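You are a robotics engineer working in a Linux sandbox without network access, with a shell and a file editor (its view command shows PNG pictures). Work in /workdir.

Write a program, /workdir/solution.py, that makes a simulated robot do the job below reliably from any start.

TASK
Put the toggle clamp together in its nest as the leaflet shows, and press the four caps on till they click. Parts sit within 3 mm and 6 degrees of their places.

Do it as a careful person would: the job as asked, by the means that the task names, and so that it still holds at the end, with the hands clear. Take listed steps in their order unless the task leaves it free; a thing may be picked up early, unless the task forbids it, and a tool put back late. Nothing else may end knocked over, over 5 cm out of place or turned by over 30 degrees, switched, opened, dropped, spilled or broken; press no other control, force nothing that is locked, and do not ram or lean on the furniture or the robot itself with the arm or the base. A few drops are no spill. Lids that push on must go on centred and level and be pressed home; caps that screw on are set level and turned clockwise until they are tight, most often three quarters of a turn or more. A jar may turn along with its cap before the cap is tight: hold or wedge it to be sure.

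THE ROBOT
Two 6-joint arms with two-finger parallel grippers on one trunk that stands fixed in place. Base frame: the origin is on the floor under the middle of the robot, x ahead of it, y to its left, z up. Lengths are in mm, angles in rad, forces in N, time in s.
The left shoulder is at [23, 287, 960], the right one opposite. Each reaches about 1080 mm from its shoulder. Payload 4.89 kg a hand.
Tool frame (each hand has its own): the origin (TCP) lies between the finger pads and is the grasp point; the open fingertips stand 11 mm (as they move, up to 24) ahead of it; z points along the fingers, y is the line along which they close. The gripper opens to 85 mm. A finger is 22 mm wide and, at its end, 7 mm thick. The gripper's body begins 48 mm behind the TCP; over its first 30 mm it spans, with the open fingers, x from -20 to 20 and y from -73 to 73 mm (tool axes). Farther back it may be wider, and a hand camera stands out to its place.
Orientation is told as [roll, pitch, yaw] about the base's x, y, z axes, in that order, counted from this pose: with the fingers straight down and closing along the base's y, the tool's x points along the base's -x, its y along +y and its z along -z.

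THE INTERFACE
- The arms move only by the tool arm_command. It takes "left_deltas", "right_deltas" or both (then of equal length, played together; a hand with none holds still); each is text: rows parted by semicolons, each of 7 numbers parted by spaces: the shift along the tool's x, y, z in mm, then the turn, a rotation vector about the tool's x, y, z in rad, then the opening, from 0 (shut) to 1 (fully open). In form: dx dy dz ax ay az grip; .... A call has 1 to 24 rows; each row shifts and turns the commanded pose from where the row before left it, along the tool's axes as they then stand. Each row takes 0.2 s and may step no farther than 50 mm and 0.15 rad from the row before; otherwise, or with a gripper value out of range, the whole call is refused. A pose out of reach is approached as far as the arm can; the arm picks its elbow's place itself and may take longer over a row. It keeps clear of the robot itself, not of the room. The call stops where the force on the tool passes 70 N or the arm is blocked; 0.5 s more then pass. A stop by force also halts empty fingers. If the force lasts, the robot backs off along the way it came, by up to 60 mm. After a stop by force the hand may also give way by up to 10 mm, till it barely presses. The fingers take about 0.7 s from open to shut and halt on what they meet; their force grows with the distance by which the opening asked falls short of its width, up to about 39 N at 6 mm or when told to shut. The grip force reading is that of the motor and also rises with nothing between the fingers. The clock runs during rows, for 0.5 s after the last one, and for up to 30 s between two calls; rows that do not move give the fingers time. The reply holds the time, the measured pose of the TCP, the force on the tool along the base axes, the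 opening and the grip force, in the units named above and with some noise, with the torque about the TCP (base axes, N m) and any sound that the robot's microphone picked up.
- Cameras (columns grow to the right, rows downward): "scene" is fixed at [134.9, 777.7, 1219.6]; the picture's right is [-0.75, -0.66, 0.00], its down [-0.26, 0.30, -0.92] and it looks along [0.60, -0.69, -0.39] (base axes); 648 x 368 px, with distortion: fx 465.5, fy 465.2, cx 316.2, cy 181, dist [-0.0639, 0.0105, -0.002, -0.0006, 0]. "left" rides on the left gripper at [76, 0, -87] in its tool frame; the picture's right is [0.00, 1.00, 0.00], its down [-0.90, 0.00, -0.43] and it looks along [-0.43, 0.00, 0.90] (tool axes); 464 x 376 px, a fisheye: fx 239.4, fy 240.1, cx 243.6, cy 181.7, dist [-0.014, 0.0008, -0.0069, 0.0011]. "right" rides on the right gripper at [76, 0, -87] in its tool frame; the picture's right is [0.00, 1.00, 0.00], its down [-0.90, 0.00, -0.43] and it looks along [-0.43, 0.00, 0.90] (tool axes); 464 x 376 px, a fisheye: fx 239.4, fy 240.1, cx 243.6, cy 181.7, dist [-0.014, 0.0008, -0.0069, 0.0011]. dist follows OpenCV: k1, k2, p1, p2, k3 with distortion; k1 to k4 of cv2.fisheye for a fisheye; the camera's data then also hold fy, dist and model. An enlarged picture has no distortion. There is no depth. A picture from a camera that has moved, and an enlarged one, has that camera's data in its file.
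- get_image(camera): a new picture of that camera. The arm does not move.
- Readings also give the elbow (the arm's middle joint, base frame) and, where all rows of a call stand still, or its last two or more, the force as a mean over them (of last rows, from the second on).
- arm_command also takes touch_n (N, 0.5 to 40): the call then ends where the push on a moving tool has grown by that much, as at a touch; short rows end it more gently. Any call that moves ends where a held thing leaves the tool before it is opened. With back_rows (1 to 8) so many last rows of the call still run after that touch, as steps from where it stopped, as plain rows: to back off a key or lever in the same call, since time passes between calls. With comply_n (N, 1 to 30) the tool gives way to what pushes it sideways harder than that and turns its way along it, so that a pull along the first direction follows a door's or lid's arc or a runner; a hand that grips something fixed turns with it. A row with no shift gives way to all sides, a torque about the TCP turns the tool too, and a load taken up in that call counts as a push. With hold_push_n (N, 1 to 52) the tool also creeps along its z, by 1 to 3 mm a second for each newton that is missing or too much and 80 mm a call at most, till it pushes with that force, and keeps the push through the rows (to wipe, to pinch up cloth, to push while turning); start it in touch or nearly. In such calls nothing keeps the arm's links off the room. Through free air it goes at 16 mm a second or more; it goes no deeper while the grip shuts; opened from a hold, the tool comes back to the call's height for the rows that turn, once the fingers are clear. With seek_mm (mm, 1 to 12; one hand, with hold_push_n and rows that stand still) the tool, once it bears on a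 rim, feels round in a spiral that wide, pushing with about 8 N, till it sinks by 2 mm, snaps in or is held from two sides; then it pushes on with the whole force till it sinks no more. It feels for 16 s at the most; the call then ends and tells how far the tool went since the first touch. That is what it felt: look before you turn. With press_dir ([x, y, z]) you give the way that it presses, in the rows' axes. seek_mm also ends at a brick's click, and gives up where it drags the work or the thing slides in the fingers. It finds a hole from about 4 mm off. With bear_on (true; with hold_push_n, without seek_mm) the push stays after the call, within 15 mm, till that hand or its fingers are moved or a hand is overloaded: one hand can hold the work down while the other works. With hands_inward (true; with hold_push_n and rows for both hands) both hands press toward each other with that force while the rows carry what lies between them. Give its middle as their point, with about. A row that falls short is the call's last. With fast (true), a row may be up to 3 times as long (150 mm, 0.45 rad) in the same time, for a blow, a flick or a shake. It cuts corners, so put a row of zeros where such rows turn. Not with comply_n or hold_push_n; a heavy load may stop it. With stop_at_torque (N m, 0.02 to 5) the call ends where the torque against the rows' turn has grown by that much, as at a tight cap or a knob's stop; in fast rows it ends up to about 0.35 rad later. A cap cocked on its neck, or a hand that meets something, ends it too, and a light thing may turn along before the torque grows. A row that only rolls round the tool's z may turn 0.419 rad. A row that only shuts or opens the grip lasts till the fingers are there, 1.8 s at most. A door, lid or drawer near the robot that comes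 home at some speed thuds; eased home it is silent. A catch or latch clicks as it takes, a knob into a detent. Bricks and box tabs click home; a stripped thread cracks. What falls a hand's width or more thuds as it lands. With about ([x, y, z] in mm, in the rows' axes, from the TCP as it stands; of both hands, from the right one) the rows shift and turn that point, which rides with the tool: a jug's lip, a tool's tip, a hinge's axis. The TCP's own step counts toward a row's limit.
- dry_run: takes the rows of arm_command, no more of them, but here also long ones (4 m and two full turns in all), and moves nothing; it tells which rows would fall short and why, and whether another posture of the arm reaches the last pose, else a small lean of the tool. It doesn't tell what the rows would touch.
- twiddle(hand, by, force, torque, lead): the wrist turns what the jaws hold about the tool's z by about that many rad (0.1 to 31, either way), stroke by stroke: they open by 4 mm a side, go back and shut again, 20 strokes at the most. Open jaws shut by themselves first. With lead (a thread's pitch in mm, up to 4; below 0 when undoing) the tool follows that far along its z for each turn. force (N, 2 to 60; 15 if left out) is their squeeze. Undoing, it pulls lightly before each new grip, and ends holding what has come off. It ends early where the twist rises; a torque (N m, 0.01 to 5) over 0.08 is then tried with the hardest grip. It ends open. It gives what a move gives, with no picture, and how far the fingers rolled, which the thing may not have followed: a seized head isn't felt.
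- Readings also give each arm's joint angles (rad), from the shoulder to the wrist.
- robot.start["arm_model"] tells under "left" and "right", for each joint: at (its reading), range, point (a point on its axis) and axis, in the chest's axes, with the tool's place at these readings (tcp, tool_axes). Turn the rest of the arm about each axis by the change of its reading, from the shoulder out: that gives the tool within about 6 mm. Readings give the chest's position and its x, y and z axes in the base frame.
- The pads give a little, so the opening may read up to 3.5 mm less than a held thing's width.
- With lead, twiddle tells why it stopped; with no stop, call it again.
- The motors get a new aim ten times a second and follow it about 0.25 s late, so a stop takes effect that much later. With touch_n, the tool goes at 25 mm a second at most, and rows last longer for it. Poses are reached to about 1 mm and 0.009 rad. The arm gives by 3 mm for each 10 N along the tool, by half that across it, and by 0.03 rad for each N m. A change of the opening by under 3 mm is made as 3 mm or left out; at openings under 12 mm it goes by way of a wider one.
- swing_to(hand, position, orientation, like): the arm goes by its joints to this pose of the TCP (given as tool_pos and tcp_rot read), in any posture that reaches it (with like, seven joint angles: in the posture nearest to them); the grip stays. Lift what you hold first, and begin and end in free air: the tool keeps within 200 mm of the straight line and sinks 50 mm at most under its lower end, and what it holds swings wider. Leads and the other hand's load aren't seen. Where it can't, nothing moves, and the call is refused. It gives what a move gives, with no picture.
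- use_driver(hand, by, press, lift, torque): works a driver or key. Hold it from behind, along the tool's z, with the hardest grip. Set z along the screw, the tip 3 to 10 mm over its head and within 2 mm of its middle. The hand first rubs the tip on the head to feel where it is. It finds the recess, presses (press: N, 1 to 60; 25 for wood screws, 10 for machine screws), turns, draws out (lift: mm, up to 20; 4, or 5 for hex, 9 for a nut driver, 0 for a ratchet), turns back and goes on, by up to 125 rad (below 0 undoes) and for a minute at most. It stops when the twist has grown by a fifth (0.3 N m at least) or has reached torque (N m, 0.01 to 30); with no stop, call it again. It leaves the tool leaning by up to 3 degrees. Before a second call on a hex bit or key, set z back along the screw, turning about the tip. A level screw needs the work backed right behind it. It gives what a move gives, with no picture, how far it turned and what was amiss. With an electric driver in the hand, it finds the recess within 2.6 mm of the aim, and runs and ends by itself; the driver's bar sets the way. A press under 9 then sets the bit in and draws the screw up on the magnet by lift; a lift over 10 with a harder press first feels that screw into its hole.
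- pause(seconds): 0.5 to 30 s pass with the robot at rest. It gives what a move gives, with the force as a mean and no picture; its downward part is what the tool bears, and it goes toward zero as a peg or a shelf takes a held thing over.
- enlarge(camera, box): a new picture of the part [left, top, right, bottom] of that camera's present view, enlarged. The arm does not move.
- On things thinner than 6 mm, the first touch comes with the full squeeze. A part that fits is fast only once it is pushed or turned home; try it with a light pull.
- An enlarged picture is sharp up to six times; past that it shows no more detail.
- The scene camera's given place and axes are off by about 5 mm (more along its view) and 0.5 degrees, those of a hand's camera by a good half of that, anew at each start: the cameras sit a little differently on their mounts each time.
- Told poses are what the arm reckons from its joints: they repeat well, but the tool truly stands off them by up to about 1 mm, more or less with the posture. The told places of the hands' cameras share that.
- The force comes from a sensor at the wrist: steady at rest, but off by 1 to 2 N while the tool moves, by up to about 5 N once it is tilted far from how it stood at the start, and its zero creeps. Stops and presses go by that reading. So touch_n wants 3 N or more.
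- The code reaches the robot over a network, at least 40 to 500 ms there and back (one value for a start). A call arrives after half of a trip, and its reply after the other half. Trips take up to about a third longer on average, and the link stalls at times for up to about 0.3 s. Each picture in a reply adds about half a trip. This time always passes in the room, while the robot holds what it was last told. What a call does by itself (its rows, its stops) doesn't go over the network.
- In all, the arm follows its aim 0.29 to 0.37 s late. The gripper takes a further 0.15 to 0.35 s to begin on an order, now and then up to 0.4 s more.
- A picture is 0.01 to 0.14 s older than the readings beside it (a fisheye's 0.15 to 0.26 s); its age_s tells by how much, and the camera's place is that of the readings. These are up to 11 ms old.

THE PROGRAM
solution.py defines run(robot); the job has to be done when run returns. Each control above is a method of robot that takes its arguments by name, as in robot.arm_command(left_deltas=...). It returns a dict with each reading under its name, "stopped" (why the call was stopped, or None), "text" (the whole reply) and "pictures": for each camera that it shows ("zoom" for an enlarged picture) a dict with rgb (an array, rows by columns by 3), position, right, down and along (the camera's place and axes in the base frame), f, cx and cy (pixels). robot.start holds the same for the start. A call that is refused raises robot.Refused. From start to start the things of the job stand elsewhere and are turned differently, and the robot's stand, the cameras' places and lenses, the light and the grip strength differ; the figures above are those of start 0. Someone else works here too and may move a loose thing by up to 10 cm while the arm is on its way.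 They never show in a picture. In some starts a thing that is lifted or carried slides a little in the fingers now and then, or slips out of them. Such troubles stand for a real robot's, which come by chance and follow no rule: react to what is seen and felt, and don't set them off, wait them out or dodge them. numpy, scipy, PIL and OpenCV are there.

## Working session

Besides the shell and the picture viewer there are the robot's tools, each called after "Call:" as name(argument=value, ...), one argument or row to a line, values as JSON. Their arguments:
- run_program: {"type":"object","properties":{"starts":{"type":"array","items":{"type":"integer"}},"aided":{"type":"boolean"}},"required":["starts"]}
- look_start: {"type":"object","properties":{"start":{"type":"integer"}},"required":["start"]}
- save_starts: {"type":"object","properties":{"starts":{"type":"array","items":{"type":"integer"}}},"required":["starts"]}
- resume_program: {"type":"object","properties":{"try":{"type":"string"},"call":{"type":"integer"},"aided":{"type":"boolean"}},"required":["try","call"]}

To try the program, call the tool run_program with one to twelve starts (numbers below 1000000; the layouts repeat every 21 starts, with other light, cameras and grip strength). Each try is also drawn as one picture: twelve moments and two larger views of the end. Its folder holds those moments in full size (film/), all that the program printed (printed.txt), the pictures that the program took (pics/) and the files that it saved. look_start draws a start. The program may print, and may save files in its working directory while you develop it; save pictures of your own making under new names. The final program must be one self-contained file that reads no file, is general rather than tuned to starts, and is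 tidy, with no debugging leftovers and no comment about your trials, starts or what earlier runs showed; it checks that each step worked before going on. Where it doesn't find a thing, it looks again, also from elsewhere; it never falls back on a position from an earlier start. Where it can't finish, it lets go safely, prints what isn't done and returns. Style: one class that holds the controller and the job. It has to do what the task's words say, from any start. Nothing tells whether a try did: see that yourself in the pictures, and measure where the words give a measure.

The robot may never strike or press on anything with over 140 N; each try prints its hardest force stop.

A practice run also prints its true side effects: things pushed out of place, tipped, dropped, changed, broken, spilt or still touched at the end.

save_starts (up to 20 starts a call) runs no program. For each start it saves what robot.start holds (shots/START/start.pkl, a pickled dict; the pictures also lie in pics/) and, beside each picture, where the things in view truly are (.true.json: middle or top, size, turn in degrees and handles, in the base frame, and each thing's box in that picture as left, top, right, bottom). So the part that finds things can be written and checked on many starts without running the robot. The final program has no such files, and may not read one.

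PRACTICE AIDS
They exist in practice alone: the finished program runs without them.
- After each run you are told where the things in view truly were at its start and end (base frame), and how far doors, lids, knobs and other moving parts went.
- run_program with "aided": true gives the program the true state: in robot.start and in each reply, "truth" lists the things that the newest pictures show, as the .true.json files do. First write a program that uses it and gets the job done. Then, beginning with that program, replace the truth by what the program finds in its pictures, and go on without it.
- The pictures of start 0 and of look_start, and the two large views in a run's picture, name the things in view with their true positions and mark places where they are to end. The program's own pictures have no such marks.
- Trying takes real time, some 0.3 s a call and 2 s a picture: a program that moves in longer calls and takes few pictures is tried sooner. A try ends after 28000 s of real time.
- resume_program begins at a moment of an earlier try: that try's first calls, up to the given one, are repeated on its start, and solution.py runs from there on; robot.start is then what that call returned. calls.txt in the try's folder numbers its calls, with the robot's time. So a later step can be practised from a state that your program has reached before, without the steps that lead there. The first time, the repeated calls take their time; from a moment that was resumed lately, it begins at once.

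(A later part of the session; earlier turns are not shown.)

```bash
cd /workdir; wc -l src/*.py dev/*.py; cat src/10_head.py
```

```text
   417 src/10_head.py
   291 src/20_vision.py
   135 src/30_motion.py
   190 src/40_looking.py
   214 src/50_finding.py
   109 src/60_planning.py
   227 src/70_job.py
     4 src/90_run.py
    91 dev/base.py
    13 dev/collect.py
    25 dev/evalplan.py
    20 dev/evalsurvey.py
    36 dev/ex1.py
    29 dev/ex2.py
    10 dev/full.py
    77 dev/harness.py
    68 dev/lib.py
    14 dev/lst.py
    61 dev/meas.py
    14 dev/mont.py
    14 dev/plan_map.py
    12 dev/show.py
  2071 total
"""Assemble the toggle clamp in its nest, in the order of the leaflet.

Lengths are in mm, angles in rad and poses are 4 x 4 matrices. The nest's frame has its origin on the
plate under socket A, x along the plate toward the spindle's block, y away from the label and z up.
"""
from functools import reduce
from itertools import product
from types import SimpleNamespace

import cv2
import numpy as np
from scipy.optimize import least_squares
from scipy.spatial.transform import Rotation

HANDS = ("right", "left")
UP = np.array([0.0, 0.0, 1.0])
FINGERS_DOWN = np.diag([-1.0, 1.0, -1.0])
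FULL_GAP = 85.0
NOMINAL_BENCH_HEIGHT = 740.0
BENCH_BROWN = np.array([144.0, 109.0, 86.0])
WALL_GAP = 10.0  # between the bench and the walls
LEAFLET_SLOPE = np.radians(61)
PLATE = 8.0  # thickness of the nest's plate and of the parts board
SOCKETS = {"A": (0.0, 0.0), "B": (-1.0, 33.0), "C": (0.0, 68.0), "D": (50.0, 66.0)}
SOCKET_FLOOR, PIN_TIP = 13.0, 50.0
COUNTS = {"board": 1, "rest": 1, "handle": 1, "upper cheek": 1, "lower cheek": 1, "arm": 1, "spindle": 1,
          "link": 2, "pin": 4, "bush": 2, "cap": 4}
FIXTURES, SMALL = ("board", "rest"), ("pin", "bush", "cap")
TILTS = {"pin": (0, 95.5), "bush": (0, 90), "cap": (0, 90, 180), "lower cheek": (-9,), "spindle": (92,)}  # at rest, degrees
ROUND = (*SMALL, "spindle")
GRIPS = {  # a point between the pads, the turn that lays y along the closing line, the width, the faces' extents in x and z
    "pin": [((0, 0, 19), (0, 0, 0), 8, (0, 0), (-12, 13))],
    "bush": [((0, 0, 6), (0, 0, 0), 14, (0, 0), (-6, 6))],
    "cap": [((0, 0, 6), (0, 0, 0), 16, (0, 0), (-6, 5.5))],
    "spindle": [((0, 0, -39), (0, 0, 0), 8, (0, 0), (-20, 20))],
    "link": [((0, 17.5, 4), (0, 0, np.pi / 2), 19, (-17, 17), (-4, 2))],
    "lower cheek": [((9, -1.5, 2), (0, 0, 0), 35, (-18, 16), (-2, 2))],
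    "upper cheek": [((32, -17, 12), (0, 0, 0), 4, (-30, 30), (-8, 7))],
    "arm": [((x, -1.7, 6), (0, 0, 0), 22.5, (-20, 20), (-6, 6)) for x in (40, 60)],
    "handle": [((-0.2, 7, 6), (0, 0, np.pi / 2), 23.7, (-12, 13), (-6, 6))],
}
ROUGH_GRIPS = {  # good enough to shift a part, not to fit it
    "bush": [((0, 0, 6), (np.pi / 2, 0, 0), 12, (-5, 5), (-5, 5))],
    "cap": [((0, 0, 6.5), (np.pi / 2, 0, 0), 13, (-2, 2), (-2, 2))],
    "arm": [((x, -1.7, 6), (0, 0, 0), 22.5, (-20, 20), (-6, 6)) for x in (22, 80, 100)],
    "handle": [((-66, 33, 6), (0, 0, 0), 22, (-20, 12), (-7, 7))],
    "lower cheek": [((47, 31, 2), (0, 0, 1.5), 41.5, (-11, 6), (-2, 2)),
                    *(((9, -1.5, 2), (bank, 0, 0), 37, (-18, 16), (-5, -1)) for bank in (-0.2, 0.2))],
}
CAMERA_SPREAD = (2, 2, 3, 0.005, 0.005, 0.005)  # how far a hand camera may sit from its told place
PLAY = 3.0  # between each open finger and the part
TOUCH = 4.0  # N
CRUISE = 72.0  # no part reaches this height, so hands travel above it

ARM_BASE = {"left": np.array([60.0, 420.0, 960.0]), "right": np.array([60.0, -420.0, 960.0])}
WRIST_OFFSET = {"left": -134.0, "right": 134.0}
UPPER_ARM, FOREARM, WRIST_LINK, WRIST_TO_TCP = 425.0, 392.0, 100.0, 242.0
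ARM_RADIUS = 62.0
TUCKED = (-0.2, 1.9, 0.0, 0.0)  # shoulder, elbow, pitch and bank of an arm that is drawn back


# ---------------------------------------------------------------- poses

def turn(x=0.0, y=0.0, z=0.0):
    """The rotation matrix of a rotation vector."""
    return cv2.Rodrigues(np.array([x, y, z], float))[0]


def angles(rotation):
    """The rotation vector of a rotation matrix."""
    return Rotation.from_matrix(rotation).as_rotvec()


def pose(place=(0, 0, 0), rotation=np.eye(3)):
    result = np.eye(4)
    result[:3, :3], result[:3, 3] = rotation, place
    return result


def shifted(poses, by):
    result = np.array(poses)
    result[..., :3, 3] += by
    return result


def carry(frame, points):
    return np.asarray(points, float) @ frame[:3, :3].T + frame[:3, 3]


def carry_all(frames, points):
    return points @ frames[:, :3, :3].transpose(0, 2, 1) + frames[:, None, :3, 3]


def unit(vectors):
    return vectors / np.maximum(np.linalg.norm(vectors, axis=-1, keepdims=True), 1e-9)


def ramp(values, low, high):
    return np.clip((values - low) / (high - low), 0, 1)


def circle(count):
    return np.arange(count) * 2 * np.pi / count


def disc(radius):
    return np.uint8(np.hypot(*np.mgrid[-int(radius):int(radius) + 1, -int(radius):int(radius) + 1]) <= radius + 0.3)


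inverse = np.linalg.inv
length = np.linalg.norm


def seat(socket, z, rotation=np.eye(3)):
    return pose((*SOCKETS[socket], z), rotation)


STEPS = [*(("pin", seat(socket, SOCKET_FLOOR)) for socket in "ABCD"),
         ("lower cheek", seat("A", 20)), ("link", seat("B", 20, turn(z=-1 / 35))),
         ("bush", seat("A", 24)), ("bush", seat("D", 24)),
         ("handle", seat("A", 24)), ("arm", seat("C", 24)),
         ("link", seat("B", 36, turn(z=-1 / 35))), ("upper cheek", seat("A", 36)),
         *(("cap", seat(socket, 40)) for socket in "ABCD"),
         ("spindle", pose((130.4, 66, 30), turn(x=-np.pi / 2)))]


# ---------------------------------------------------------------- shapes

def trace(corners, step, closed=True):
    """Evenly spread points along a polygon, and its direction at each."""
    corners = np.asarray(corners, float)
    points, ways = [], []
    for a, b in zip(corners if closed else corners[:-1], np.roll(corners, -1, 0)):
        count = max(1, round(length(b - a) / step))
        points.append(a + (np.arange(count)[:, None] + 0.5) / count * (b - a))
        ways.append(np.tile(unit(b - a), (count, 1)))
    return np.vstack(points), np.vstack(ways)


def ring(radius, centre=(0, 0), count=24):
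    return np.add(centre, radius * np.c_[np.cos(circle(count)), np.sin(circle(count))])


def box(x0, x1, y0, y1):
    return [(x0, y0), (x1, y0), (x1, y1), (x0, y1)]


def at_height(points, z):
    return np.c_[points, np.full(len(points), float(z))]


def stencil(outlines):
    """A test for points that lie clearly within the first outline and outside the others."""
    low, high = np.min(outlines[0], 0) - 1, np.max(outlines[0], 0) + 1
    scale = min(8.0, 900 / max(high - low))
    mask = np.zeros(np.ceil((high - low) * scale).astype(int)[::-1], np.uint8)
    for index, outline in enumerate(outlines):
        cv2.fillPoly(mask, [np.int32((np.array(outline) - low) * scale * 16)], int(index == 0), shift=4)
    mask = cv2.erode(mask, np.ones((5, 5), np.uint8)).astype(bool)

    def within(x, y):
        column = np.clip((x - low[0]) * scale + 0.5, 0, mask.shape[1] - 1).astype(int)
        return mask[np.clip((y - low[1]) * scale + 0.5, 0, mask.shape[0] - 1).astype(int), column]
    return within


def prism(colour, outline, z0, z1, holes=(), step=2.5, rims=None):
    """A plate with round holes (x, y, radius). Its edges at the heights rims are looked for in pictures."""
    loops = [np.array(outline, float)] + [ring(r, (x, y)) for x, y, r in holes]
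    within = stencil(loops)
    low, high = loops[0].min(0), loops[0].max(0)
    grain = max(0.7, max(high - low) / 450)
    x, y = np.meshgrid(np.arange(low[0], high[0], grain), np.arange(low[1], high[1], grain))
    face = np.c_[x.ravel(), y.ravel()][within(x, y).ravel()]
    wall = np.vstack([trace(loop, grain)[0] for loop in loops])
    skin = [at_height(face, z0), at_height(face, z1)] + [at_height(wall, z) for z in np.arange(z0, z1 + 0.1, 0.8)]
    edges = [(at_height(p, z), at_height(way, 0)) for p, way in (trace(loop, step) for loop in loops)
             for z in ((z0, z1) if rims is None else rims)]
    return SimpleNamespace(colour=colour, skin=np.vstack(skin), edges=edges, flanks=[],
                           holds=lambda p: within(p[..., 0], p[..., 1]) & (p[..., 2] > z0 + 0.2) & (p[..., 2] < z1 - 0.2))


def lathe(colour, profile, rims, centre=(0, 0)):
    """A turned body: its profile (radius, z) runs up the outside; the rims are looked for in pictures."""
    profile = np.array(profile, float)
    within = stencil([profile if profile[:, 0].min() > 0 else np.where(profile == 0, (-2, 0), profile)])
    skin = [at_height(ring(r, centre, int(9 * r) + 1), z) for r, z in trace(profile, 0.7)[0] if r > 0]
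    edges = []
    for r, z in rims:
        points, ways = trace(ring(r, centre, max(12, round(4 * r))), np.inf)
        edges.append((at_height(centre + r * unit(points - centre), z), at_height(ways, 0)))
    flanks = [trace((a, b), 1.5, False) for a, b in zip(profile, profile[1:]) if b[1] - a[1] > 2.5 and a[0] > 0]
    return SimpleNamespace(colour=colour, skin=np.vstack(skin), edges=edges, flanks=flanks, centre=np.array(centre),
                           holds=lambda p: within(np.hypot(p[..., 0] - centre[0], p[..., 1] - centre[1]), p[..., 2]))


def thinned(points, step):
    return points[np.unique(np.round(points / step) @ (1, 4096, 4096 ** 2), return_index=True)[1]]


def shape(*solids):
    skin = np.vstack([solid.skin for solid in solids])
    middle = (skin.min(0) + skin.max(0)) / 2
    edges = [edge for solid in solids for edge in solid.edges]
    return SimpleNamespace(solids=solids, skin=skin, middle=middle, radius=length(skin - middle, axis=1).max(),
                           sparse=thinned(skin, 3),
                           points=np.vstack([e[0] for e in edges]), ways=np.vstack([e[1] for e in edges]))


def post(radius, top, centre):
    return lathe("dark", [(0, 0), (radius, 0), (radius, top), (0, top)], [(radius, top)], centre)


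def build_shapes():
    """The parts and fixtures, each in its own frame. A flat part's origin lies under one of its holes."""
    cheek = [(-17, -19), (67, -19), (67, 16), (63.2, 72), (56.2, 79.5), (44, 79.5), (37, 72), (25, 16), (-9, 16), (-17, 8)]
    cheek_holes = [(0, 0, 4.4), (50, 66, 4.4)]
    flange = box(-17, 67, -19, -15)
    link = [(9.5 * np.cos(a), 9.5 * np.sin(a) + (35 if k < 9 else 0))
            for k, a in enumerate(np.r_[np.linspace(0, np.pi, 9), np.linspace(np.pi, 2 * np.pi, 9)])]
    arm = [(-11, -5), (-4, -13), (126, -13), (126, 9), (-4, 10), (-11, 5)]
    handle = [(-12, -5), (-5.5, -12), (5, -12), (12, -5), (11.5, 39), (5.5, 45), (-12, 45), (-12, 41), (-50.5, 40.5),
              (-50.5, 25.5), (-12, 21)]
    sleeve = [(-135, 25), (-132, 22), (-53.5, 22), (-50.5, 25), (-50.5, 41), (-53.5, 44), (-132, 44), (-135, 41)]
    socket = [(0, 0), (10.4, 0), (10.4, 20), (6.9, 20), (6.9, SOCKET_FLOOR), (0, SOCKET_FLOOR)]
    nut = [(4, 0), (7, 0), (7, 6.7), (4, 6.7)]
    return {
        "pin": shape(lathe("brass", [(0, 0), (6.5, 0), (6.5, 6), (4, 6), (4, 32), (2.25, 37), (0, 37)],
                           [(6.5, 0), (6.5, 6), (2.25, 37)])),
        "bush": shape(lathe("bronze", [(4.4, 0), (7, 0), (7, 12), (4.4, 12)],
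                            [(6.9, 0.2), (6.9, 11.8), (4.5, 0.2), (4.5, 11.8)])),
        "cap": shape(lathe("dark", [(4.3, 0), (8, 0), (8, 11.5), (4, 12.7), (0, 13), (0, 11), (4.3, 11)],
                           [(7.9, 0.1), (8, 11.5), (4.5, 0)])),
        "link": shape(prism("brass", link, 0, 4, [(0, 0, 4.4), (0, 35, 4.4)], step=2)),
        "lower cheek": shape(prism("steel", cheek, 0, 4, cheek_holes, rims=[4]),
                             prism("steel", flange, -15, 0.5, rims=[-15], step=5)),
        "upper cheek": shape(prism("steel", cheek, 0, 4, cheek_holes, rims=[4]),
                             prism("steel", flange, 3.5, 19, rims=[19], step=4)),
        "arm": shape(prism("steel", arm, 0, 12, [(0, 0, 4.4), (50, -2, 7.4)], rims=[12]),
                     prism("steel", box(125, 136, -13, 9), 0, 2, rims=[]),
                     prism("steel", box(134.8, 144, -13, 9), 0, 12, rims=[12])),
        "handle": shape(prism("steel", handle, 0, 12, [(0, 0, 7.4), (-1, 33, 4.4)], rims=[12], step=2),
                        prism("red", sleeve, -3, 15, rims=[13.5], step=6)),
        "spindle": shape(lathe("dark", [(0, -83), (8, -83), (10, -81), (10, -65), (6, -60), (0, -60)], [(8, -83), (6, -60)]),
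                         lathe("steel", [(0, -61), (4, -61), (4, 26), (0, 26)], [(4, 26)]),
                         *(lathe("steel", np.add(nut, (0, z)), [(6.5, z), (6.5, z + 6.7)]) for z in (-18.7, 12))),
        "nest": shape(prism("blue", box(-145, 159.5, -40, 100), -PLATE, 0, rims=[-0.3], step=8),
                      *(lathe("dark", socket, [(10.37, 20), (6.9, 20)], centre) for centre in SOCKETS.values()),
                      post(7, 20.4, (49.2, 5.1)), post(7, 24.3, (97.4, 66.1)), post(8, 20.8, (-100, 33.4)),
                      prism("dark", box(118.3, 141.9, -9.7, 2.3), 0, 19.8, rims=[19.8]),
                      prism("steel", box(-114, -36, -34, -16), -1, 0.2, rims=[]),
                      *(prism("dark", ring(7, centre), 0, 6, rims=[]) for centre in product((-133, 149), (-28, 88.5)))),
        "board": shape(prism("wood", box(-100, 100, -85, 85), 0, PLATE, rims=[PLATE], step=8),
                       *(prism("wood", box(-4, 96, y - 3, y + 3), 0, 18, rims=[18], step=8) for y in (44, 66)),
                       *(prism("steel", ring(3, (x, 56), 8), 0, 18, rims=[18]) for x in (-74, -29))),
        "rest": shape(prism("wood", box(-120, 120, -50, 50), 0, 4, rims=[4], step=8),
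                      *(prism("wood", box(-120, 120, y - 4, y + 4), 0, 24, rims=[24], step=8) for y in (-30, 12))),
        "bench": shape(prism("bench", box(-590, 610, -220, 480), -PLATE - 3, -PLATE, rims=[-PLATE], step=20)),
        "leaflet": shape(prism("steel", box(-220, 220, 0, 305), -3, 0, rims=[0], step=8)),
    }


def fingertip(gap):
    """How far the fingertips stand ahead of the TCP at an opening."""
    return np.sqrt(57.15 ** 2 - (gap / 2 - 5.8) ** 2) - 32.55


def gripper_boxes(gap):
    """The gripper as boxes [[low corner], [high corner]] in the tool's frame."""
    tip, inner = fingertip(gap), gap / 2
    finger = np.array([[(-11, inner, tip - 37.5), (11, inner + 7, tip)],
                       [(-7.5, inner + 6, tip - 42), (7.5, inner + 13.5, tip - 6)],
                       [(-19.5, inner, tip - 65), (19.5, inner + 16, tip - 38)],
                       [(-14, inner + 14, tip - 70), (14, inner + 34, tip - 44)]])
    body = [[(-20, -42, -100), (20, 42, -48)], [(-14, -73, -95), (14, 73, -52)], [(-38, -38, -215), (38, 38, -100)],
            [(-57, -17, -122), (-28, 17, -82)], [(38, -6, -127), (70, 6, -103)], [(65, -15, -118), (98, 15, -83)]]
    return np.concatenate([finger, np.sort(finger * (1, -1, 1), axis=1), body])


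def box_skin(corners, step):
    axes = [np.linspace(a, b, int(np.ceil((b - a) / step)) + 1) for a, b in zip(*corners)]
    points = np.stack(np.meshgrid(*axes), -1).reshape(-1, 3)
    return points[((points == corners[0]) | (points == corners[1])).any(1)]


def gripper_skin(gap):
    return np.vstack([box_skin(corners, step) for corners, step in zip(gripper_boxes(gap), 2 * [4, 5, 8, 9] + 6 * [14])])


def holds_for(name, form, grip):
    """The poses of the tool, in a part's frame, that take it by a grip, and what speaks against each."""
    centre, axes, width, along, up = grip[0], turn(*grip[1]), *grip[2:]
    leans = circle(48) if name in ROUND else np.radians(np.arange(-45, 46, 5))
    pad = np.array(list(product(np.arange(-9, 9.1, 2.25), (0.4, 1.2, 2.2, 3.3, 4.5, 6, 8.5, 11))))
    faces = np.mgrid[along[0]:along[1] + 0.1:1, 0:1, up[0]:up[1] + 0.1:0.5].reshape(3, -1).T
    body = (thinned(form.skin, 2) - centre) @ axes
    body = body[np.abs(body[:, 1]) < width / 2 + 40]
    boxes = gripper_boxes(width + 2 * PLAY)[[0, 1, 2, 8]] + [(-1.5, 0, 0), (1.5, 0, 0.5)]
    boxes[0, 0, 1] -= PLAY - 0.9
    tools, costs = [], []
    for rotation in turns(leans, 1) @ FINGERS_DOWN:
        places = np.c_[pad[:, 0], 0 * pad[:, 0], fingertip(width) - pad[:, 1]]
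        touched, skin = faces @ rotation + places[:, None], body @ rotation + places[:, None]
        bite = np.minimum(11 - np.abs(touched[..., 0]), fingertip(width) - touched[..., 2])
        skin[..., 1] = np.abs(skin[..., 1])
        free = ~np.any([((skin > low) & (skin < high)).all(2).any(1) for low, high in boxes], 0)
        for place, depth in zip(places[free & (bite.max(1) > 2)], bite[free & (bite.max(1) > 2)]):
            contact = faces[depth > 0.3]
            lever = length(centre + axes @ contact.mean(0) - form.sparse.mean(0))
            costs.append(2 / depth.max() + 5 / (length(np.ptp(contact, axis=0)) + 0.5) + lever / 100)
            tools.append(pose(centre, axes @ rotation) @ pose(-place))
    flips = [np.eye(4)] if name in ROUND else [np.eye(4), pose(rotation=turn(z=np.pi))]
    return SimpleNamespace(tools=np.vstack([tools @ flip for flip in flips]), costs=np.tile(costs, len(flips)), width=width)


def along_pads(tool):
    """The steepest way up that keeps to the plane of the finger pads."""
    return unit(UP - tool[2, 1] * tool[:3, 1])


def twins(name, frame):
    """The poses at which a part looks as it does at frame."""
    if name in ROUND:
        spins = circle(24) if abs(frame[2, 2]) > 0.7 else circle(2) + np.arctan2(frame[2, 1], frame[2, 0])
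        frames = np.array([frame @ pose(rotation=turn(z=spin)) for spin in spins])
        return np.vstack([frames, frames @ pose((0, 0, 12), turn(y=np.pi))]) if name == "bush" else frames
    return np.array([frame, frame @ pose((0, 35, 0), turn(z=np.pi))] if name == "link" else [frame])


def outline_from(form, eye):
    """The edges and flanks of a shape, seen from eye (in the shape's frame): points and directions."""
    points, ways = [form.points], [form.ways]
    for solid in form.solids:
        for spots, slopes in solid.flanks:
            off = eye[:2] - solid.centre
            cosine = (spots[:, 0] + slopes[:, 0] / slopes[:, 1] * (eye[2] - spots[:, 1])) / max(length(off), 1e-6)
            seen = np.abs(cosine) < 0.9
            for side in (-1, 1):
                azimuth = np.arctan2(off[1], off[0]) + side * np.arccos(cosine[seen])
                out = np.c_[np.cos(azimuth), np.sin(azimuth)]
                points.append(np.c_[solid.centre + out * spots[seen, :1], spots[seen, 1]])
                ways.append(np.c_[out * slopes[seen, :1], slopes[seen, 1]])
    return np.vstack(points), np.vstack(ways)


def pose_gap(form, first, second):
    """How far a shape's points lie apart at two poses, at the most. A round shape's spin does not count."""
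    points = form.sparse * UP if all(solid.flanks for solid in form.solids) else form.sparse
    return length(carry(first, points) - carry(second, points), axis=1).max()


def hidden_by(form, frame, points, eye):
    """Which of the points a shape at the pose frame hides from eye."""
    back = inverse(frame)
    points, eye = carry(back, points), carry(back, eye)
    steps = np.r_[0.7, 1.3, np.arange(2, 16), np.arange(16, 75, 2.5)]
    rays = points[:, None] + steps[:, None] * unit(eye - points)[:, None]
    return np.any([solid.holds(rays).any(1) for solid in form.solids], 0)


# ---------------------------------------------------------------- pictures

def camera_pose(picture):
    axes = Rotation.from_matrix(np.c_[picture["right"], picture["down"], picture["along"]])
    return pose(picture["position"], axes.as_matrix())


def project(view, points):
    """The pixels at which a view shows points."""
    x, y, z = np.moveaxis((points - view.camera[:3, 3]) @ view.camera[:3, :3], -1, 0)
    if view.model == "fisheye":
        r = np.hypot(x, y) + 1e-9
        angle = np.minimum(np.arctan2(r, z), 1.4)
        scale = angle * np.polyval(np.r_[view.dist[::-1], 1], angle ** 2) / r
        x, y = x * scale, y * scale
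    else:
        x, y = x / np.maximum(z, 1), y / np.maximum(z, 1)
        if view.model == "radial":
            k1, k2, p1, p2, k3 = view.dist
            r2 = np.minimum(x * x + y * y, 2)
            scale = 1 + r2 * (k1 + r2 * (k2 + r2 * k3))
            x, y = x * scale + 2 * p1 * x * y + p2 * (r2 + 2 * x * x), y * scale + p1 * (r2 + 2 * y * y) + 2 * p2 * x * y
    return np.stack([view.cx + view.fx * x, view.cy + view.fy * y], -1)


def sample(image, pixels):
    pixels = np.float32(pixels)
    return cv2.remap(image, pixels[..., 0], pixels[..., 1], cv2.INTER_LINEAR, borderMode=cv2.BORDER_REPLICATE)


def behind_gripper(view, points, margin=1.0):
    """Which of the points the camera's own gripper hides."""
    hidden = np.zeros(len(points), bool)
    if view.tool is None:
        return hidden
    back = inverse(view.tool)
    eye = carry(back, view.camera[:3, 3])
    way = carry(back, points) - eye
    near = way[:, 0] < -0.5 * way[:, 2]
    way = way[near]
    boxes = gripper_boxes(view.gap)[:10] + margin * np.array([(-1, -0.7, -1), (1, 0.7, 1)])
    crossings = (boxes[:, :, None] - eye) / np.where(np.abs(way) < 1e-6, 1e-6, way)
    enter, leave = crossings.min(1).max(-1), crossings.max(1).min(-1)
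    hidden[near] = ((enter < leave) & (enter < 1) & (leave > 0)).any(0)
    return hidden


def in_picture(view, pixels):
    height, width = view.rgb.shape[:2]
    inside = (pixels > 2).all(-1) & (pixels[..., 0] < width - 3) & (pixels[..., 1] < height - 3)
    if view.model == "fisheye":
        inside &= length(pixels - (view.cx, view.cy), axis=-1) < 0.98 * view.fx
    return inside


def visible(view, points):
    return in_picture(view, project(view, points)) & ~behind_gripper(view, points)
```

```bash
cd /workdir; cat src/60_planning.py
```

```text
    # ------------------------------------------------------------ planning

    def obstacles(self, *ignored):
        """Maps of the heights of all things but the ignored ones, each with the things made wider by some more."""
        heights = self.heights([thing for thing in [self.nest, *self.things] if all(thing is not i for i in ignored)])
        return [cv2.dilate(heights, disc(radius)) for radius in (1, 2.2, 5)]

    def crowding(self, tools, skin, maps):
        """The cost of how near a skin comes to the obstacles at these poses."""
        points = carry_all(np.float32(tools), np.float32(skin))
        cells = self.cells(points)
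        tight, near, far = ((points[..., 2] - heights[cells]).min(1) for heights in maps)
        return np.where(tight < 0.4, np.inf, 0.4 * ramp(tight, 2, 0.4) + 0.8 * (near < 0.4) + 0.3 * (far < 0.4))

    def strain(self, hand, tools, width, maps, thorough):
        """The cost of bringing the gripper down to these poses: of its fingertips alone, or thoroughly."""
        costs = np.full(len(tools), np.inf)
        tilt = np.arccos(np.clip(-tools[:, 2, 2], -1, 1))
        good = np.flatnonzero((tilt < 1.2) & (np.abs(tools[:, 2, 1]) < 0.45))
        if len(good):
            (low, easy), (high, easy_above) = (self.joints(hand, at) for at in (tools[good], self.above(tools[good], width)))
            easy &= easy_above & (np.abs(low - high)[:, 5] < 1)
            good, low, high = good[easy], low[easy], high[easy]
        if len(good):
            skin = np.vstack([gripper_skin(gap) for gap in (width, width + 2 * PLAY)])
            if not thorough:
                skin = skin[(skin[:, 2] > fingertip(width) - 1.5) & (np.abs(skin[:, 1]) < width / 2 + PLAY + 7.1)]
            costs[good] = (self.crowding(tools[good], skin, maps) + 0.6 * tilt[good] + 0.4 * ramp(low[:, 2], 0.55, 0.28)
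                           + 0.08 * np.abs(low[:, 5]))
            if thorough:
                room = np.minimum(*(self.arm_clearance(hand, joints)[0] for joints in (low, high)))
                costs[good] += np.where(room < 4, np.inf, ramp(room, 25, 4))
        return costs

    def above(self, tools, width):
        """The poses straight above these at which the gripper may travel."""
        corners = np.vstack([box_skin(corners, 200) for corners in gripper_boxes(width)])
        lowest = (tools[..., 2, :3] @ corners.T).min(-1) + tools[..., 2, 3]
        return shifted(tools, np.maximum(CRUISE + 12 - lowest, 30)[..., None] * UP)

    def best_move(self, part, goals, goal_costs, maps, final):
        """The best way for one hand to take a part and set it down at one of the goals, if there is one.

        A small part may be let go a little above its goal where the fingers need the room.
        """
        falls = np.array([0, 3, 6] if part.name in ("bush", "cap") else [0])
        moves, frames = [], (twins(part.name, part.frame), np.vstack([shifted(goals, fall * UP) for fall in falls]))
        goal_costs = np.add.outer(0.25 * falls, np.broadcast_to(goal_costs, len(goals)))
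        for hand, holds in product(self.hands, self.holds[part.name] + ([] if final else self.rough_holds[part.name])):
            tools = [end[:, None] @ holds.tools for end in frames]
            costs = [self.strain(hand, end.reshape(-1, 4, 4), holds.width, maps, False).reshape(end.shape[:2]) for end in tools]
            unsure, extra = [np.ones(cost.shape, bool) for cost in costs], (0, np.reshape(goal_costs, (-1, 1)))
            while True:
                totals = holds.costs + sum((cost + more).min(0) for cost, more in zip(costs, extra))
                best = np.argsort(totals)[:60]
                best = best[totals[best] < min([move.cost for move in moves], default=np.inf)]
                ends = [(cost + more)[:, best].argmin(0) for cost, more in zip(costs, extra)]
                if not len(best):
                    break
                if not any(unsure[k][ends[k][0], best[0]] for k in (0, 1)):
                    fall, goal = divmod(ends[1][0], len(goals))
                    moves.append(SimpleNamespace(
                        part=part, hand=hand, cost=totals[best[0]], width=holds.width, hold=holds.tools[best[0]],
                        source=frames[0][ends[0][0]], goal=goals[goal], fall=falls[fall], final=final))
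                    break
                for k in (0, 1):
                    new = tuple(index[unsure[k][ends[k], best]] for index in (ends[k], best))
                    costs[k][new], unsure[k][new] = self.strain(hand, tools[k][new], holds.width, maps, True), False
        return moves[-1] if moves else None

    def free_places(self, part):
        """Poses at which a part can rest on the open bench in front of the nest, and their costs."""
        room = cv2.distanceTransform(np.uint8(self.obstacles(part)[0] <= -PLATE), cv2.DIST_L2, 3)
        spots = at_height(np.mgrid[-300:301:15, self.bench[0, 1] + 45:-50:12].reshape(2, -1).T, 0)
        afar = sum(ramp(length(carry(inverse(self.base[hand]), spots)[:, :2] - ARM_BASE[hand][:2], axis=1), 780, 1000)
                   for hand in self.hands) + length(spots - (40, -100, 0), axis=1) / 700
        frames, costs, seat = [], [], next(seat for name, seat in STEPS if name == part.name)
        for posture in self.postures(part.name, -PLATE)[::1 if part.name in SMALL else 2]:
            points = carry(posture, thinned(part.form.sparse, 6))
            points = points - points.mean(0) * (1, 1, 0) + spots[:, None]
            clear = np.minimum(room[self.cells(points)], points[..., 1] - self.bench[0, 1] - 15).min(1)
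            spot = np.argmin(afar + 2 * ramp(clear, 45, 15) + 100 * (clear < 15))
            frame = shifted(posture, points[spot, 0] - carry(posture, thinned(part.form.sparse, 6)[0]))
            askew = Rotation.from_matrix(twins(part.name, frame)[:, :3, :3] @ seat[:3, :3].T).magnitude().min()
            if clear[spot] >= 15:
                frames += list(twins(part.name, frame))
                costs += [afar[spot] + (3 if part.name in SMALL else 0.5) * askew] * (len(frames) - len(costs))
        return np.array(frames), costs

    def aside(self, part, *ignored):
        """The best way to put a part down where both hands can take it, turned as nearly as may be like its seat."""
        return self.best_move(part, *self.free_places(part), self.obstacles(part, *ignored), False)

    def plan(self, part, seat, choosy=True):
        """The next move that brings a part to its seat or nearer to it; without a seat, out of the way."""
        direct = None if seat is None else self.best_move(part, twins(part.name, seat), 0, self.obstacles(part), True)
        if direct is not None and (direct.cost < 3 or not choosy):
            return direct
        moves = [move for move in (direct, self.aside(part)) if move is not None]
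        if moves:
            return min(moves, key=lambda move: move.cost - 1.2 * move.final)
        for other in sorted(self.loose(), key=lambda other: length(middle_of(other) - middle_of(part)))[1:4]:
            if self.aside(part, other) is not None:
                return self.aside(other)
        return None

    def loose(self):
        return [thing for thing in self.things if thing.name not in FIXTURES and not thing.fitted]
```

```bash
cd /workdir; cat src/70_job.py; cat src/90_run.py; cat dev/build.sh
```

```text
    # ------------------------------------------------------------ handling

    def gripping(self, hand):
        """Whether the fingers still stand as far apart as the held part is wide."""
        return max(0.4, self.held.width - 4.5) < self.opening(hand) < self.held.width + 4

    def kept(self, hand):
        """Whether the hand still has its part; if not, note where to look for it."""
        if self.held is not None and not self.gripping(hand):
            self.lost.append(self.tool(hand)[:3, 3] * (1, 1, 0))
            self.held = None
        return self.held is not None

    def release(self, hand):
        width, self.held = self.held.width, None
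        self.set_gap(hand, width + 2 * PLAY)
        self.withdraw(hand, width)

    def withdraw(self, hand, width):
        """Rise from among the parts, at first along the fingers' faces."""
        tool = self.tool(hand)
        top = self.above(tool, width) if self.held is None else self.above_with_load(tool)
        start = shifted(tool, 12 * along_pads(tool))
        top[:2, 3] = start[:2, 3]
        self.send(hand, [*np.linspace(tool, start, 4)[1:], *np.linspace(start, top, int(length(top - start) / 15) + 2)[1:]])

    def above_with_load(self, tool):
        lowest = carry(tool @ self.held.in_hand, self.held.form.sparse)[:, 2].min()
        return max(self.above(tool, self.held.width), shifted(tool, (CRUISE - lowest) * UP), key=lambda frame: frame[2, 3])

    def pinpoint(self, part, hand, views):
        """Look at a part from just over its grasp; return whether it still lies as the views showed it."""
        view, before = self.look(hand, middle_of(part), min(part.form.radius + 10, 70)), part.frame
        tilt = 0.1 if part.name == "lower cheek" else 0.002 if part.name in SMALL else 0.015
        match(part, [*views, view], (2, 2, 1, tilt, tilt, 0.05), (3, 3, 4, 0.1, 0.1, 0.05), self.neighbours(part))
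        edges, colours = agreement(view, part, self.neighbours(part))
        return edges > 0.5 and colours > 0.2 and pose_gap(part.form, before, part.frame) < 5

    def reach_for(self, move, views):
        """Bring the open fingers around a part; return whether they got there."""
        hand, part = move.hand, move.part
        grasp = part.frame @ move.hold
        near = shifted(grasp, 10 * along_pads(grasp))
        self.gap[hand] = move.width + 2 * PLAY
        self.travel(hand, shifted(self.above(grasp, move.width), (near - grasp)[:3, 3] * (1, 1, 0)))
        if self.slide(hand, near, 5, touch_n=TOUCH) or not self.pinpoint(part, hand, views):
            return False
        grasp = part.frame @ move.hold
        self.slide(hand, shifted(grasp, 6 * along_pads(grasp)), 2)
        if part.name == "link":  # so thin that the fingertips have to stand on what it lies on
            self.slide(hand, shifted(grasp, -4.5 * UP), 0.6, touch_n=3)
        elif self.slide(hand, grasp, 1, touch_n=TOUCH):
            self.slide(hand, shifted(self.tool(hand), 0.5 * UP))
        return (self.tool(hand) - grasp)[2, 3] < (0.8 if part.name == "link" else 2)

    def pick(self, move, views):
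        """Take a part and lift it; return whether the hand has it."""
        hand, part = move.hand, move.part
        part.frame = move.source
        if not self.reach_for(move, views):
            self.withdraw(hand, move.width)
            return False
        self.set_gap(hand, 0)
        part.in_hand, part.width = inverse(self.tool(hand)) @ part.frame, move.width
        part.in_hand[1] = inverse(move.hold)[1]
        part.in_hand[:3, :3] = Rotation.from_matrix(part.in_hand[:3, :3]).as_matrix()
        self.held = part
        if not self.gripping(hand):
            self.release(hand)
            return False
        self.forget(part)
        self.withdraw(hand, move.width)
        return self.kept(hand)

    def check_hold(self, hand):
        """See how the part sits in the fingers, in which it may have slid; return whether that is clear."""
        part, tool = self.held, self.tool(hand)
        part.frame = tool @ part.in_hand
        view = self.look(hand, middle_of(part), min(part.form.radius + 30, 80))
        tilt = 0.005 if part.name in ROUND else 0.02
        share = match(part, [view], (0.8, 0.6, 1.2, tilt, tilt, 0.015), (4, 0.6, 6, 0.02, 0.2, 0.015), axes=tool[:3, :3])
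        if share > 0.6:
            part.in_hand = inverse(tool) @ part.frame
        return share > 0.6

    def hover(self, hand, goal, height):
        """Carry the held part to a height over a goal; return whether the hand still has it."""
        tool = goal @ inverse(self.held.in_hand)
        self.travel(hand, self.above_with_load(tool))
        if self.kept(hand):
            self.slide(hand, shifted(tool, height * UP), 5, touch_n=TOUCH)
        return self.kept(hand)

    def set_down(self, hand, goal):
        """Lower the held part till it rests at a goal, and let go of it."""
        part = self.held
        if self.hover(hand, goal, 10):
            self.slide(hand, shifted(goal @ inverse(part.in_hand), -UP), 1, touch_n=TOUCH)
        if self.kept(hand):
            part.frame = self.tool(hand) @ part.in_hand
            self.things.append(part)
            self.release(hand)
        else:
            self.withdraw(hand, part.width)

    def insert(self, hand, goal, entry):
        """Lower the held part from the height entry into its seat, feeling for it; return whether it went in."""
        part = self.held
        tool = goal @ inverse(part.in_hand)

        def short():
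            return self.kept(hand) and (self.tool(hand) - tool)[2, 3] > 3.5
        self.slide(hand, shifted(tool, (entry + 3) * UP), 2, touch_n=TOUCH)
        self.slide(hand, shifted(tool, -UP), 1.2, touch_n=5)
        if short():
            self.press(hand, 10, 4, seek_mm=3)
        if short() or not self.kept(hand):
            return False
        if part.name not in ROUND:  # a small stir frees a hole that hangs on the taper of its pin
            here = self.tool(hand)
            self.send(hand, [shifted(here, spot) for spot in at_height(ring(1.2, count=10), 0)] + [here] * 2)
        return True

    def press_cap(self, hand):
        """Press the held cap on; return whether it clicked."""
        before = self.clicks
        for force in (32, 45):
            if self.clicks == before:
                self.press(hand, force, 12)
        self.slide(hand, shifted(self.tool(hand), 0.3 * UP))
        return self.clicks > before

    def deliver(self, move):
        """Fit the held part into its seat, or else put it back; return whether it is fitted."""
        hand, part, goal = move.hand, self.held, shifted(move.goal, move.fall * UP)
        entry = max({"pin": 20, "spindle": 40}.get(part.name, PIN_TIP) - goal[2, 3], 0)
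        for _ in range(2):
            if not self.hover(hand, goal, entry + 8) or not self.check_hold(hand):
                break
            if pose_gap(part.form, part.in_hand, inverse(move.hold)) > 4 and np.isinf(
                    self.strain(hand, (goal @ inverse(part.in_hand))[None], move.width, self.obstacles(), True)[0]):
                break
            if self.insert(hand, goal, entry):
                part.clicked = part.name == "cap" and self.press_cap(hand)
                self.release(hand)
                part.frame = move.goal
                self.things.append(part)
                return self.confirm(part, hand)
            if not self.kept(hand):
                break
            self.withdraw(hand, move.width)
        self.withdraw(hand, move.width)
        if self.kept(hand):
            self.set_down(hand, move.source)
        return False

    def confirm(self, part, hand):
        """Look whether a part lies in its seat, and if it does not, where else."""
        seat, views = part.frame, []
        for sight in ((0, 0.6, -1), (0.6, 0, -1), (-0.6, 0, -1)):
            part.frame = seat
            views.append(self.go_and_look(hand, middle_of(part), max(part.form.radius + 15, 50), 200, sight=unit(np.array(sight))))
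            share = match(part, views, (0.7, 0.7, 1.5, 0.01, 0.01, 0.015), (2, 2, 8, 0.12, 0.12, 0.03), self.neighbours(part))
            if share > 0.75 - 0.1 * (len(views) - 1) and pose_gap(part.form, seat, part.frame) < 2.5:
                part.frame, part.fitted = seat, True
                return True
        if share < 0.6:
            self.forget(part)
            self.lost.append(middle_of(part))
        return False

    # ------------------------------------------------------------ the job

    def in_the_way(self):
        """The loose parts, other than pins, that lie where the clamp is to be."""
        return [thing for thing in self.loose() if thing.name != "pin" and
                (np.abs(carry(thing.frame, thing.form.sparse)[:, :2] - (5, 30)) < (150, 65)).all(1).any()]

    def next_move(self, name, seat, choosy):
        """The part to handle next for a step, and how, if there is a way."""
        while self.lost:
            self.review([self.overlook(self.lost.pop())])
        if not any(thing.name == name for thing in self.loose()):
            self.look_for(name)
        wanted = sorted((thing for thing in self.loose() if thing.name == name), key=lambda thing: length(middle_of(thing)))
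        strays = [thing for thing in self.in_the_way() if thing is not wanted[0]]
        for part, goal in [*((stray, None) for stray in strays), *((part, seat) for part in wanted)]:
            move = self.plan(part, goal, choosy)
            if move is not None:
                return move.part, move
        return wanted[0], None

    def fit_part(self, name, seat):
        """Do one step of the leaflet. Every part is looked at closely before it is taken."""
        inspected, detours = None, 0
        for _ in range(30):
            part, move = self.next_move(name, seat, detours == 0)
            hand = self.best_hand(middle_of(part), 200) if move is None else move.hand
            if inspected is None or inspected.hand != hand or length(inspected.point - middle_of(part)) > 15:
                inspected = SimpleNamespace(hand=hand, point=middle_of(part), views=self.inspect(part, hand))
                continue
            if move is None:
                break
            views, inspected = inspected.views, None
            if not self.pick(move, views):
                continue
            if not move.final:
                self.set_down(hand, shifted(move.goal, move.fall * UP))
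                detours += part.name == name
            elif self.deliver(move):
                return
        raise RuntimeError(f"the {name} could not be fitted")

    def prepare(self):
        self.find_workplace()
        for hand in HANDS:
            self.calibrate(hand)
        if not self.hands:
            raise RuntimeError("no hand has a clear view of the nest")
        self.survey()
        for hand in self.hands:
            self.feel_bench(hand)

    def assemble(self):
        for name, seat in STEPS[sum(thing.fitted for thing in self.things):]:
            self.fit_part(name, seat)


def run(robot):
    ClampAssembler(robot).run()
#!/bin/bash
# usage: dev/build.sh [harness]  -> solution.py (final form without an argument)
cd /workdir
if [ -n "$1" ]; then cat src/*.py dev/harness.py dev/$1.py > solution.py; else cat src/*.py > solution.py; fi
python -m py_compile solution.py && wc -l solution.py
```

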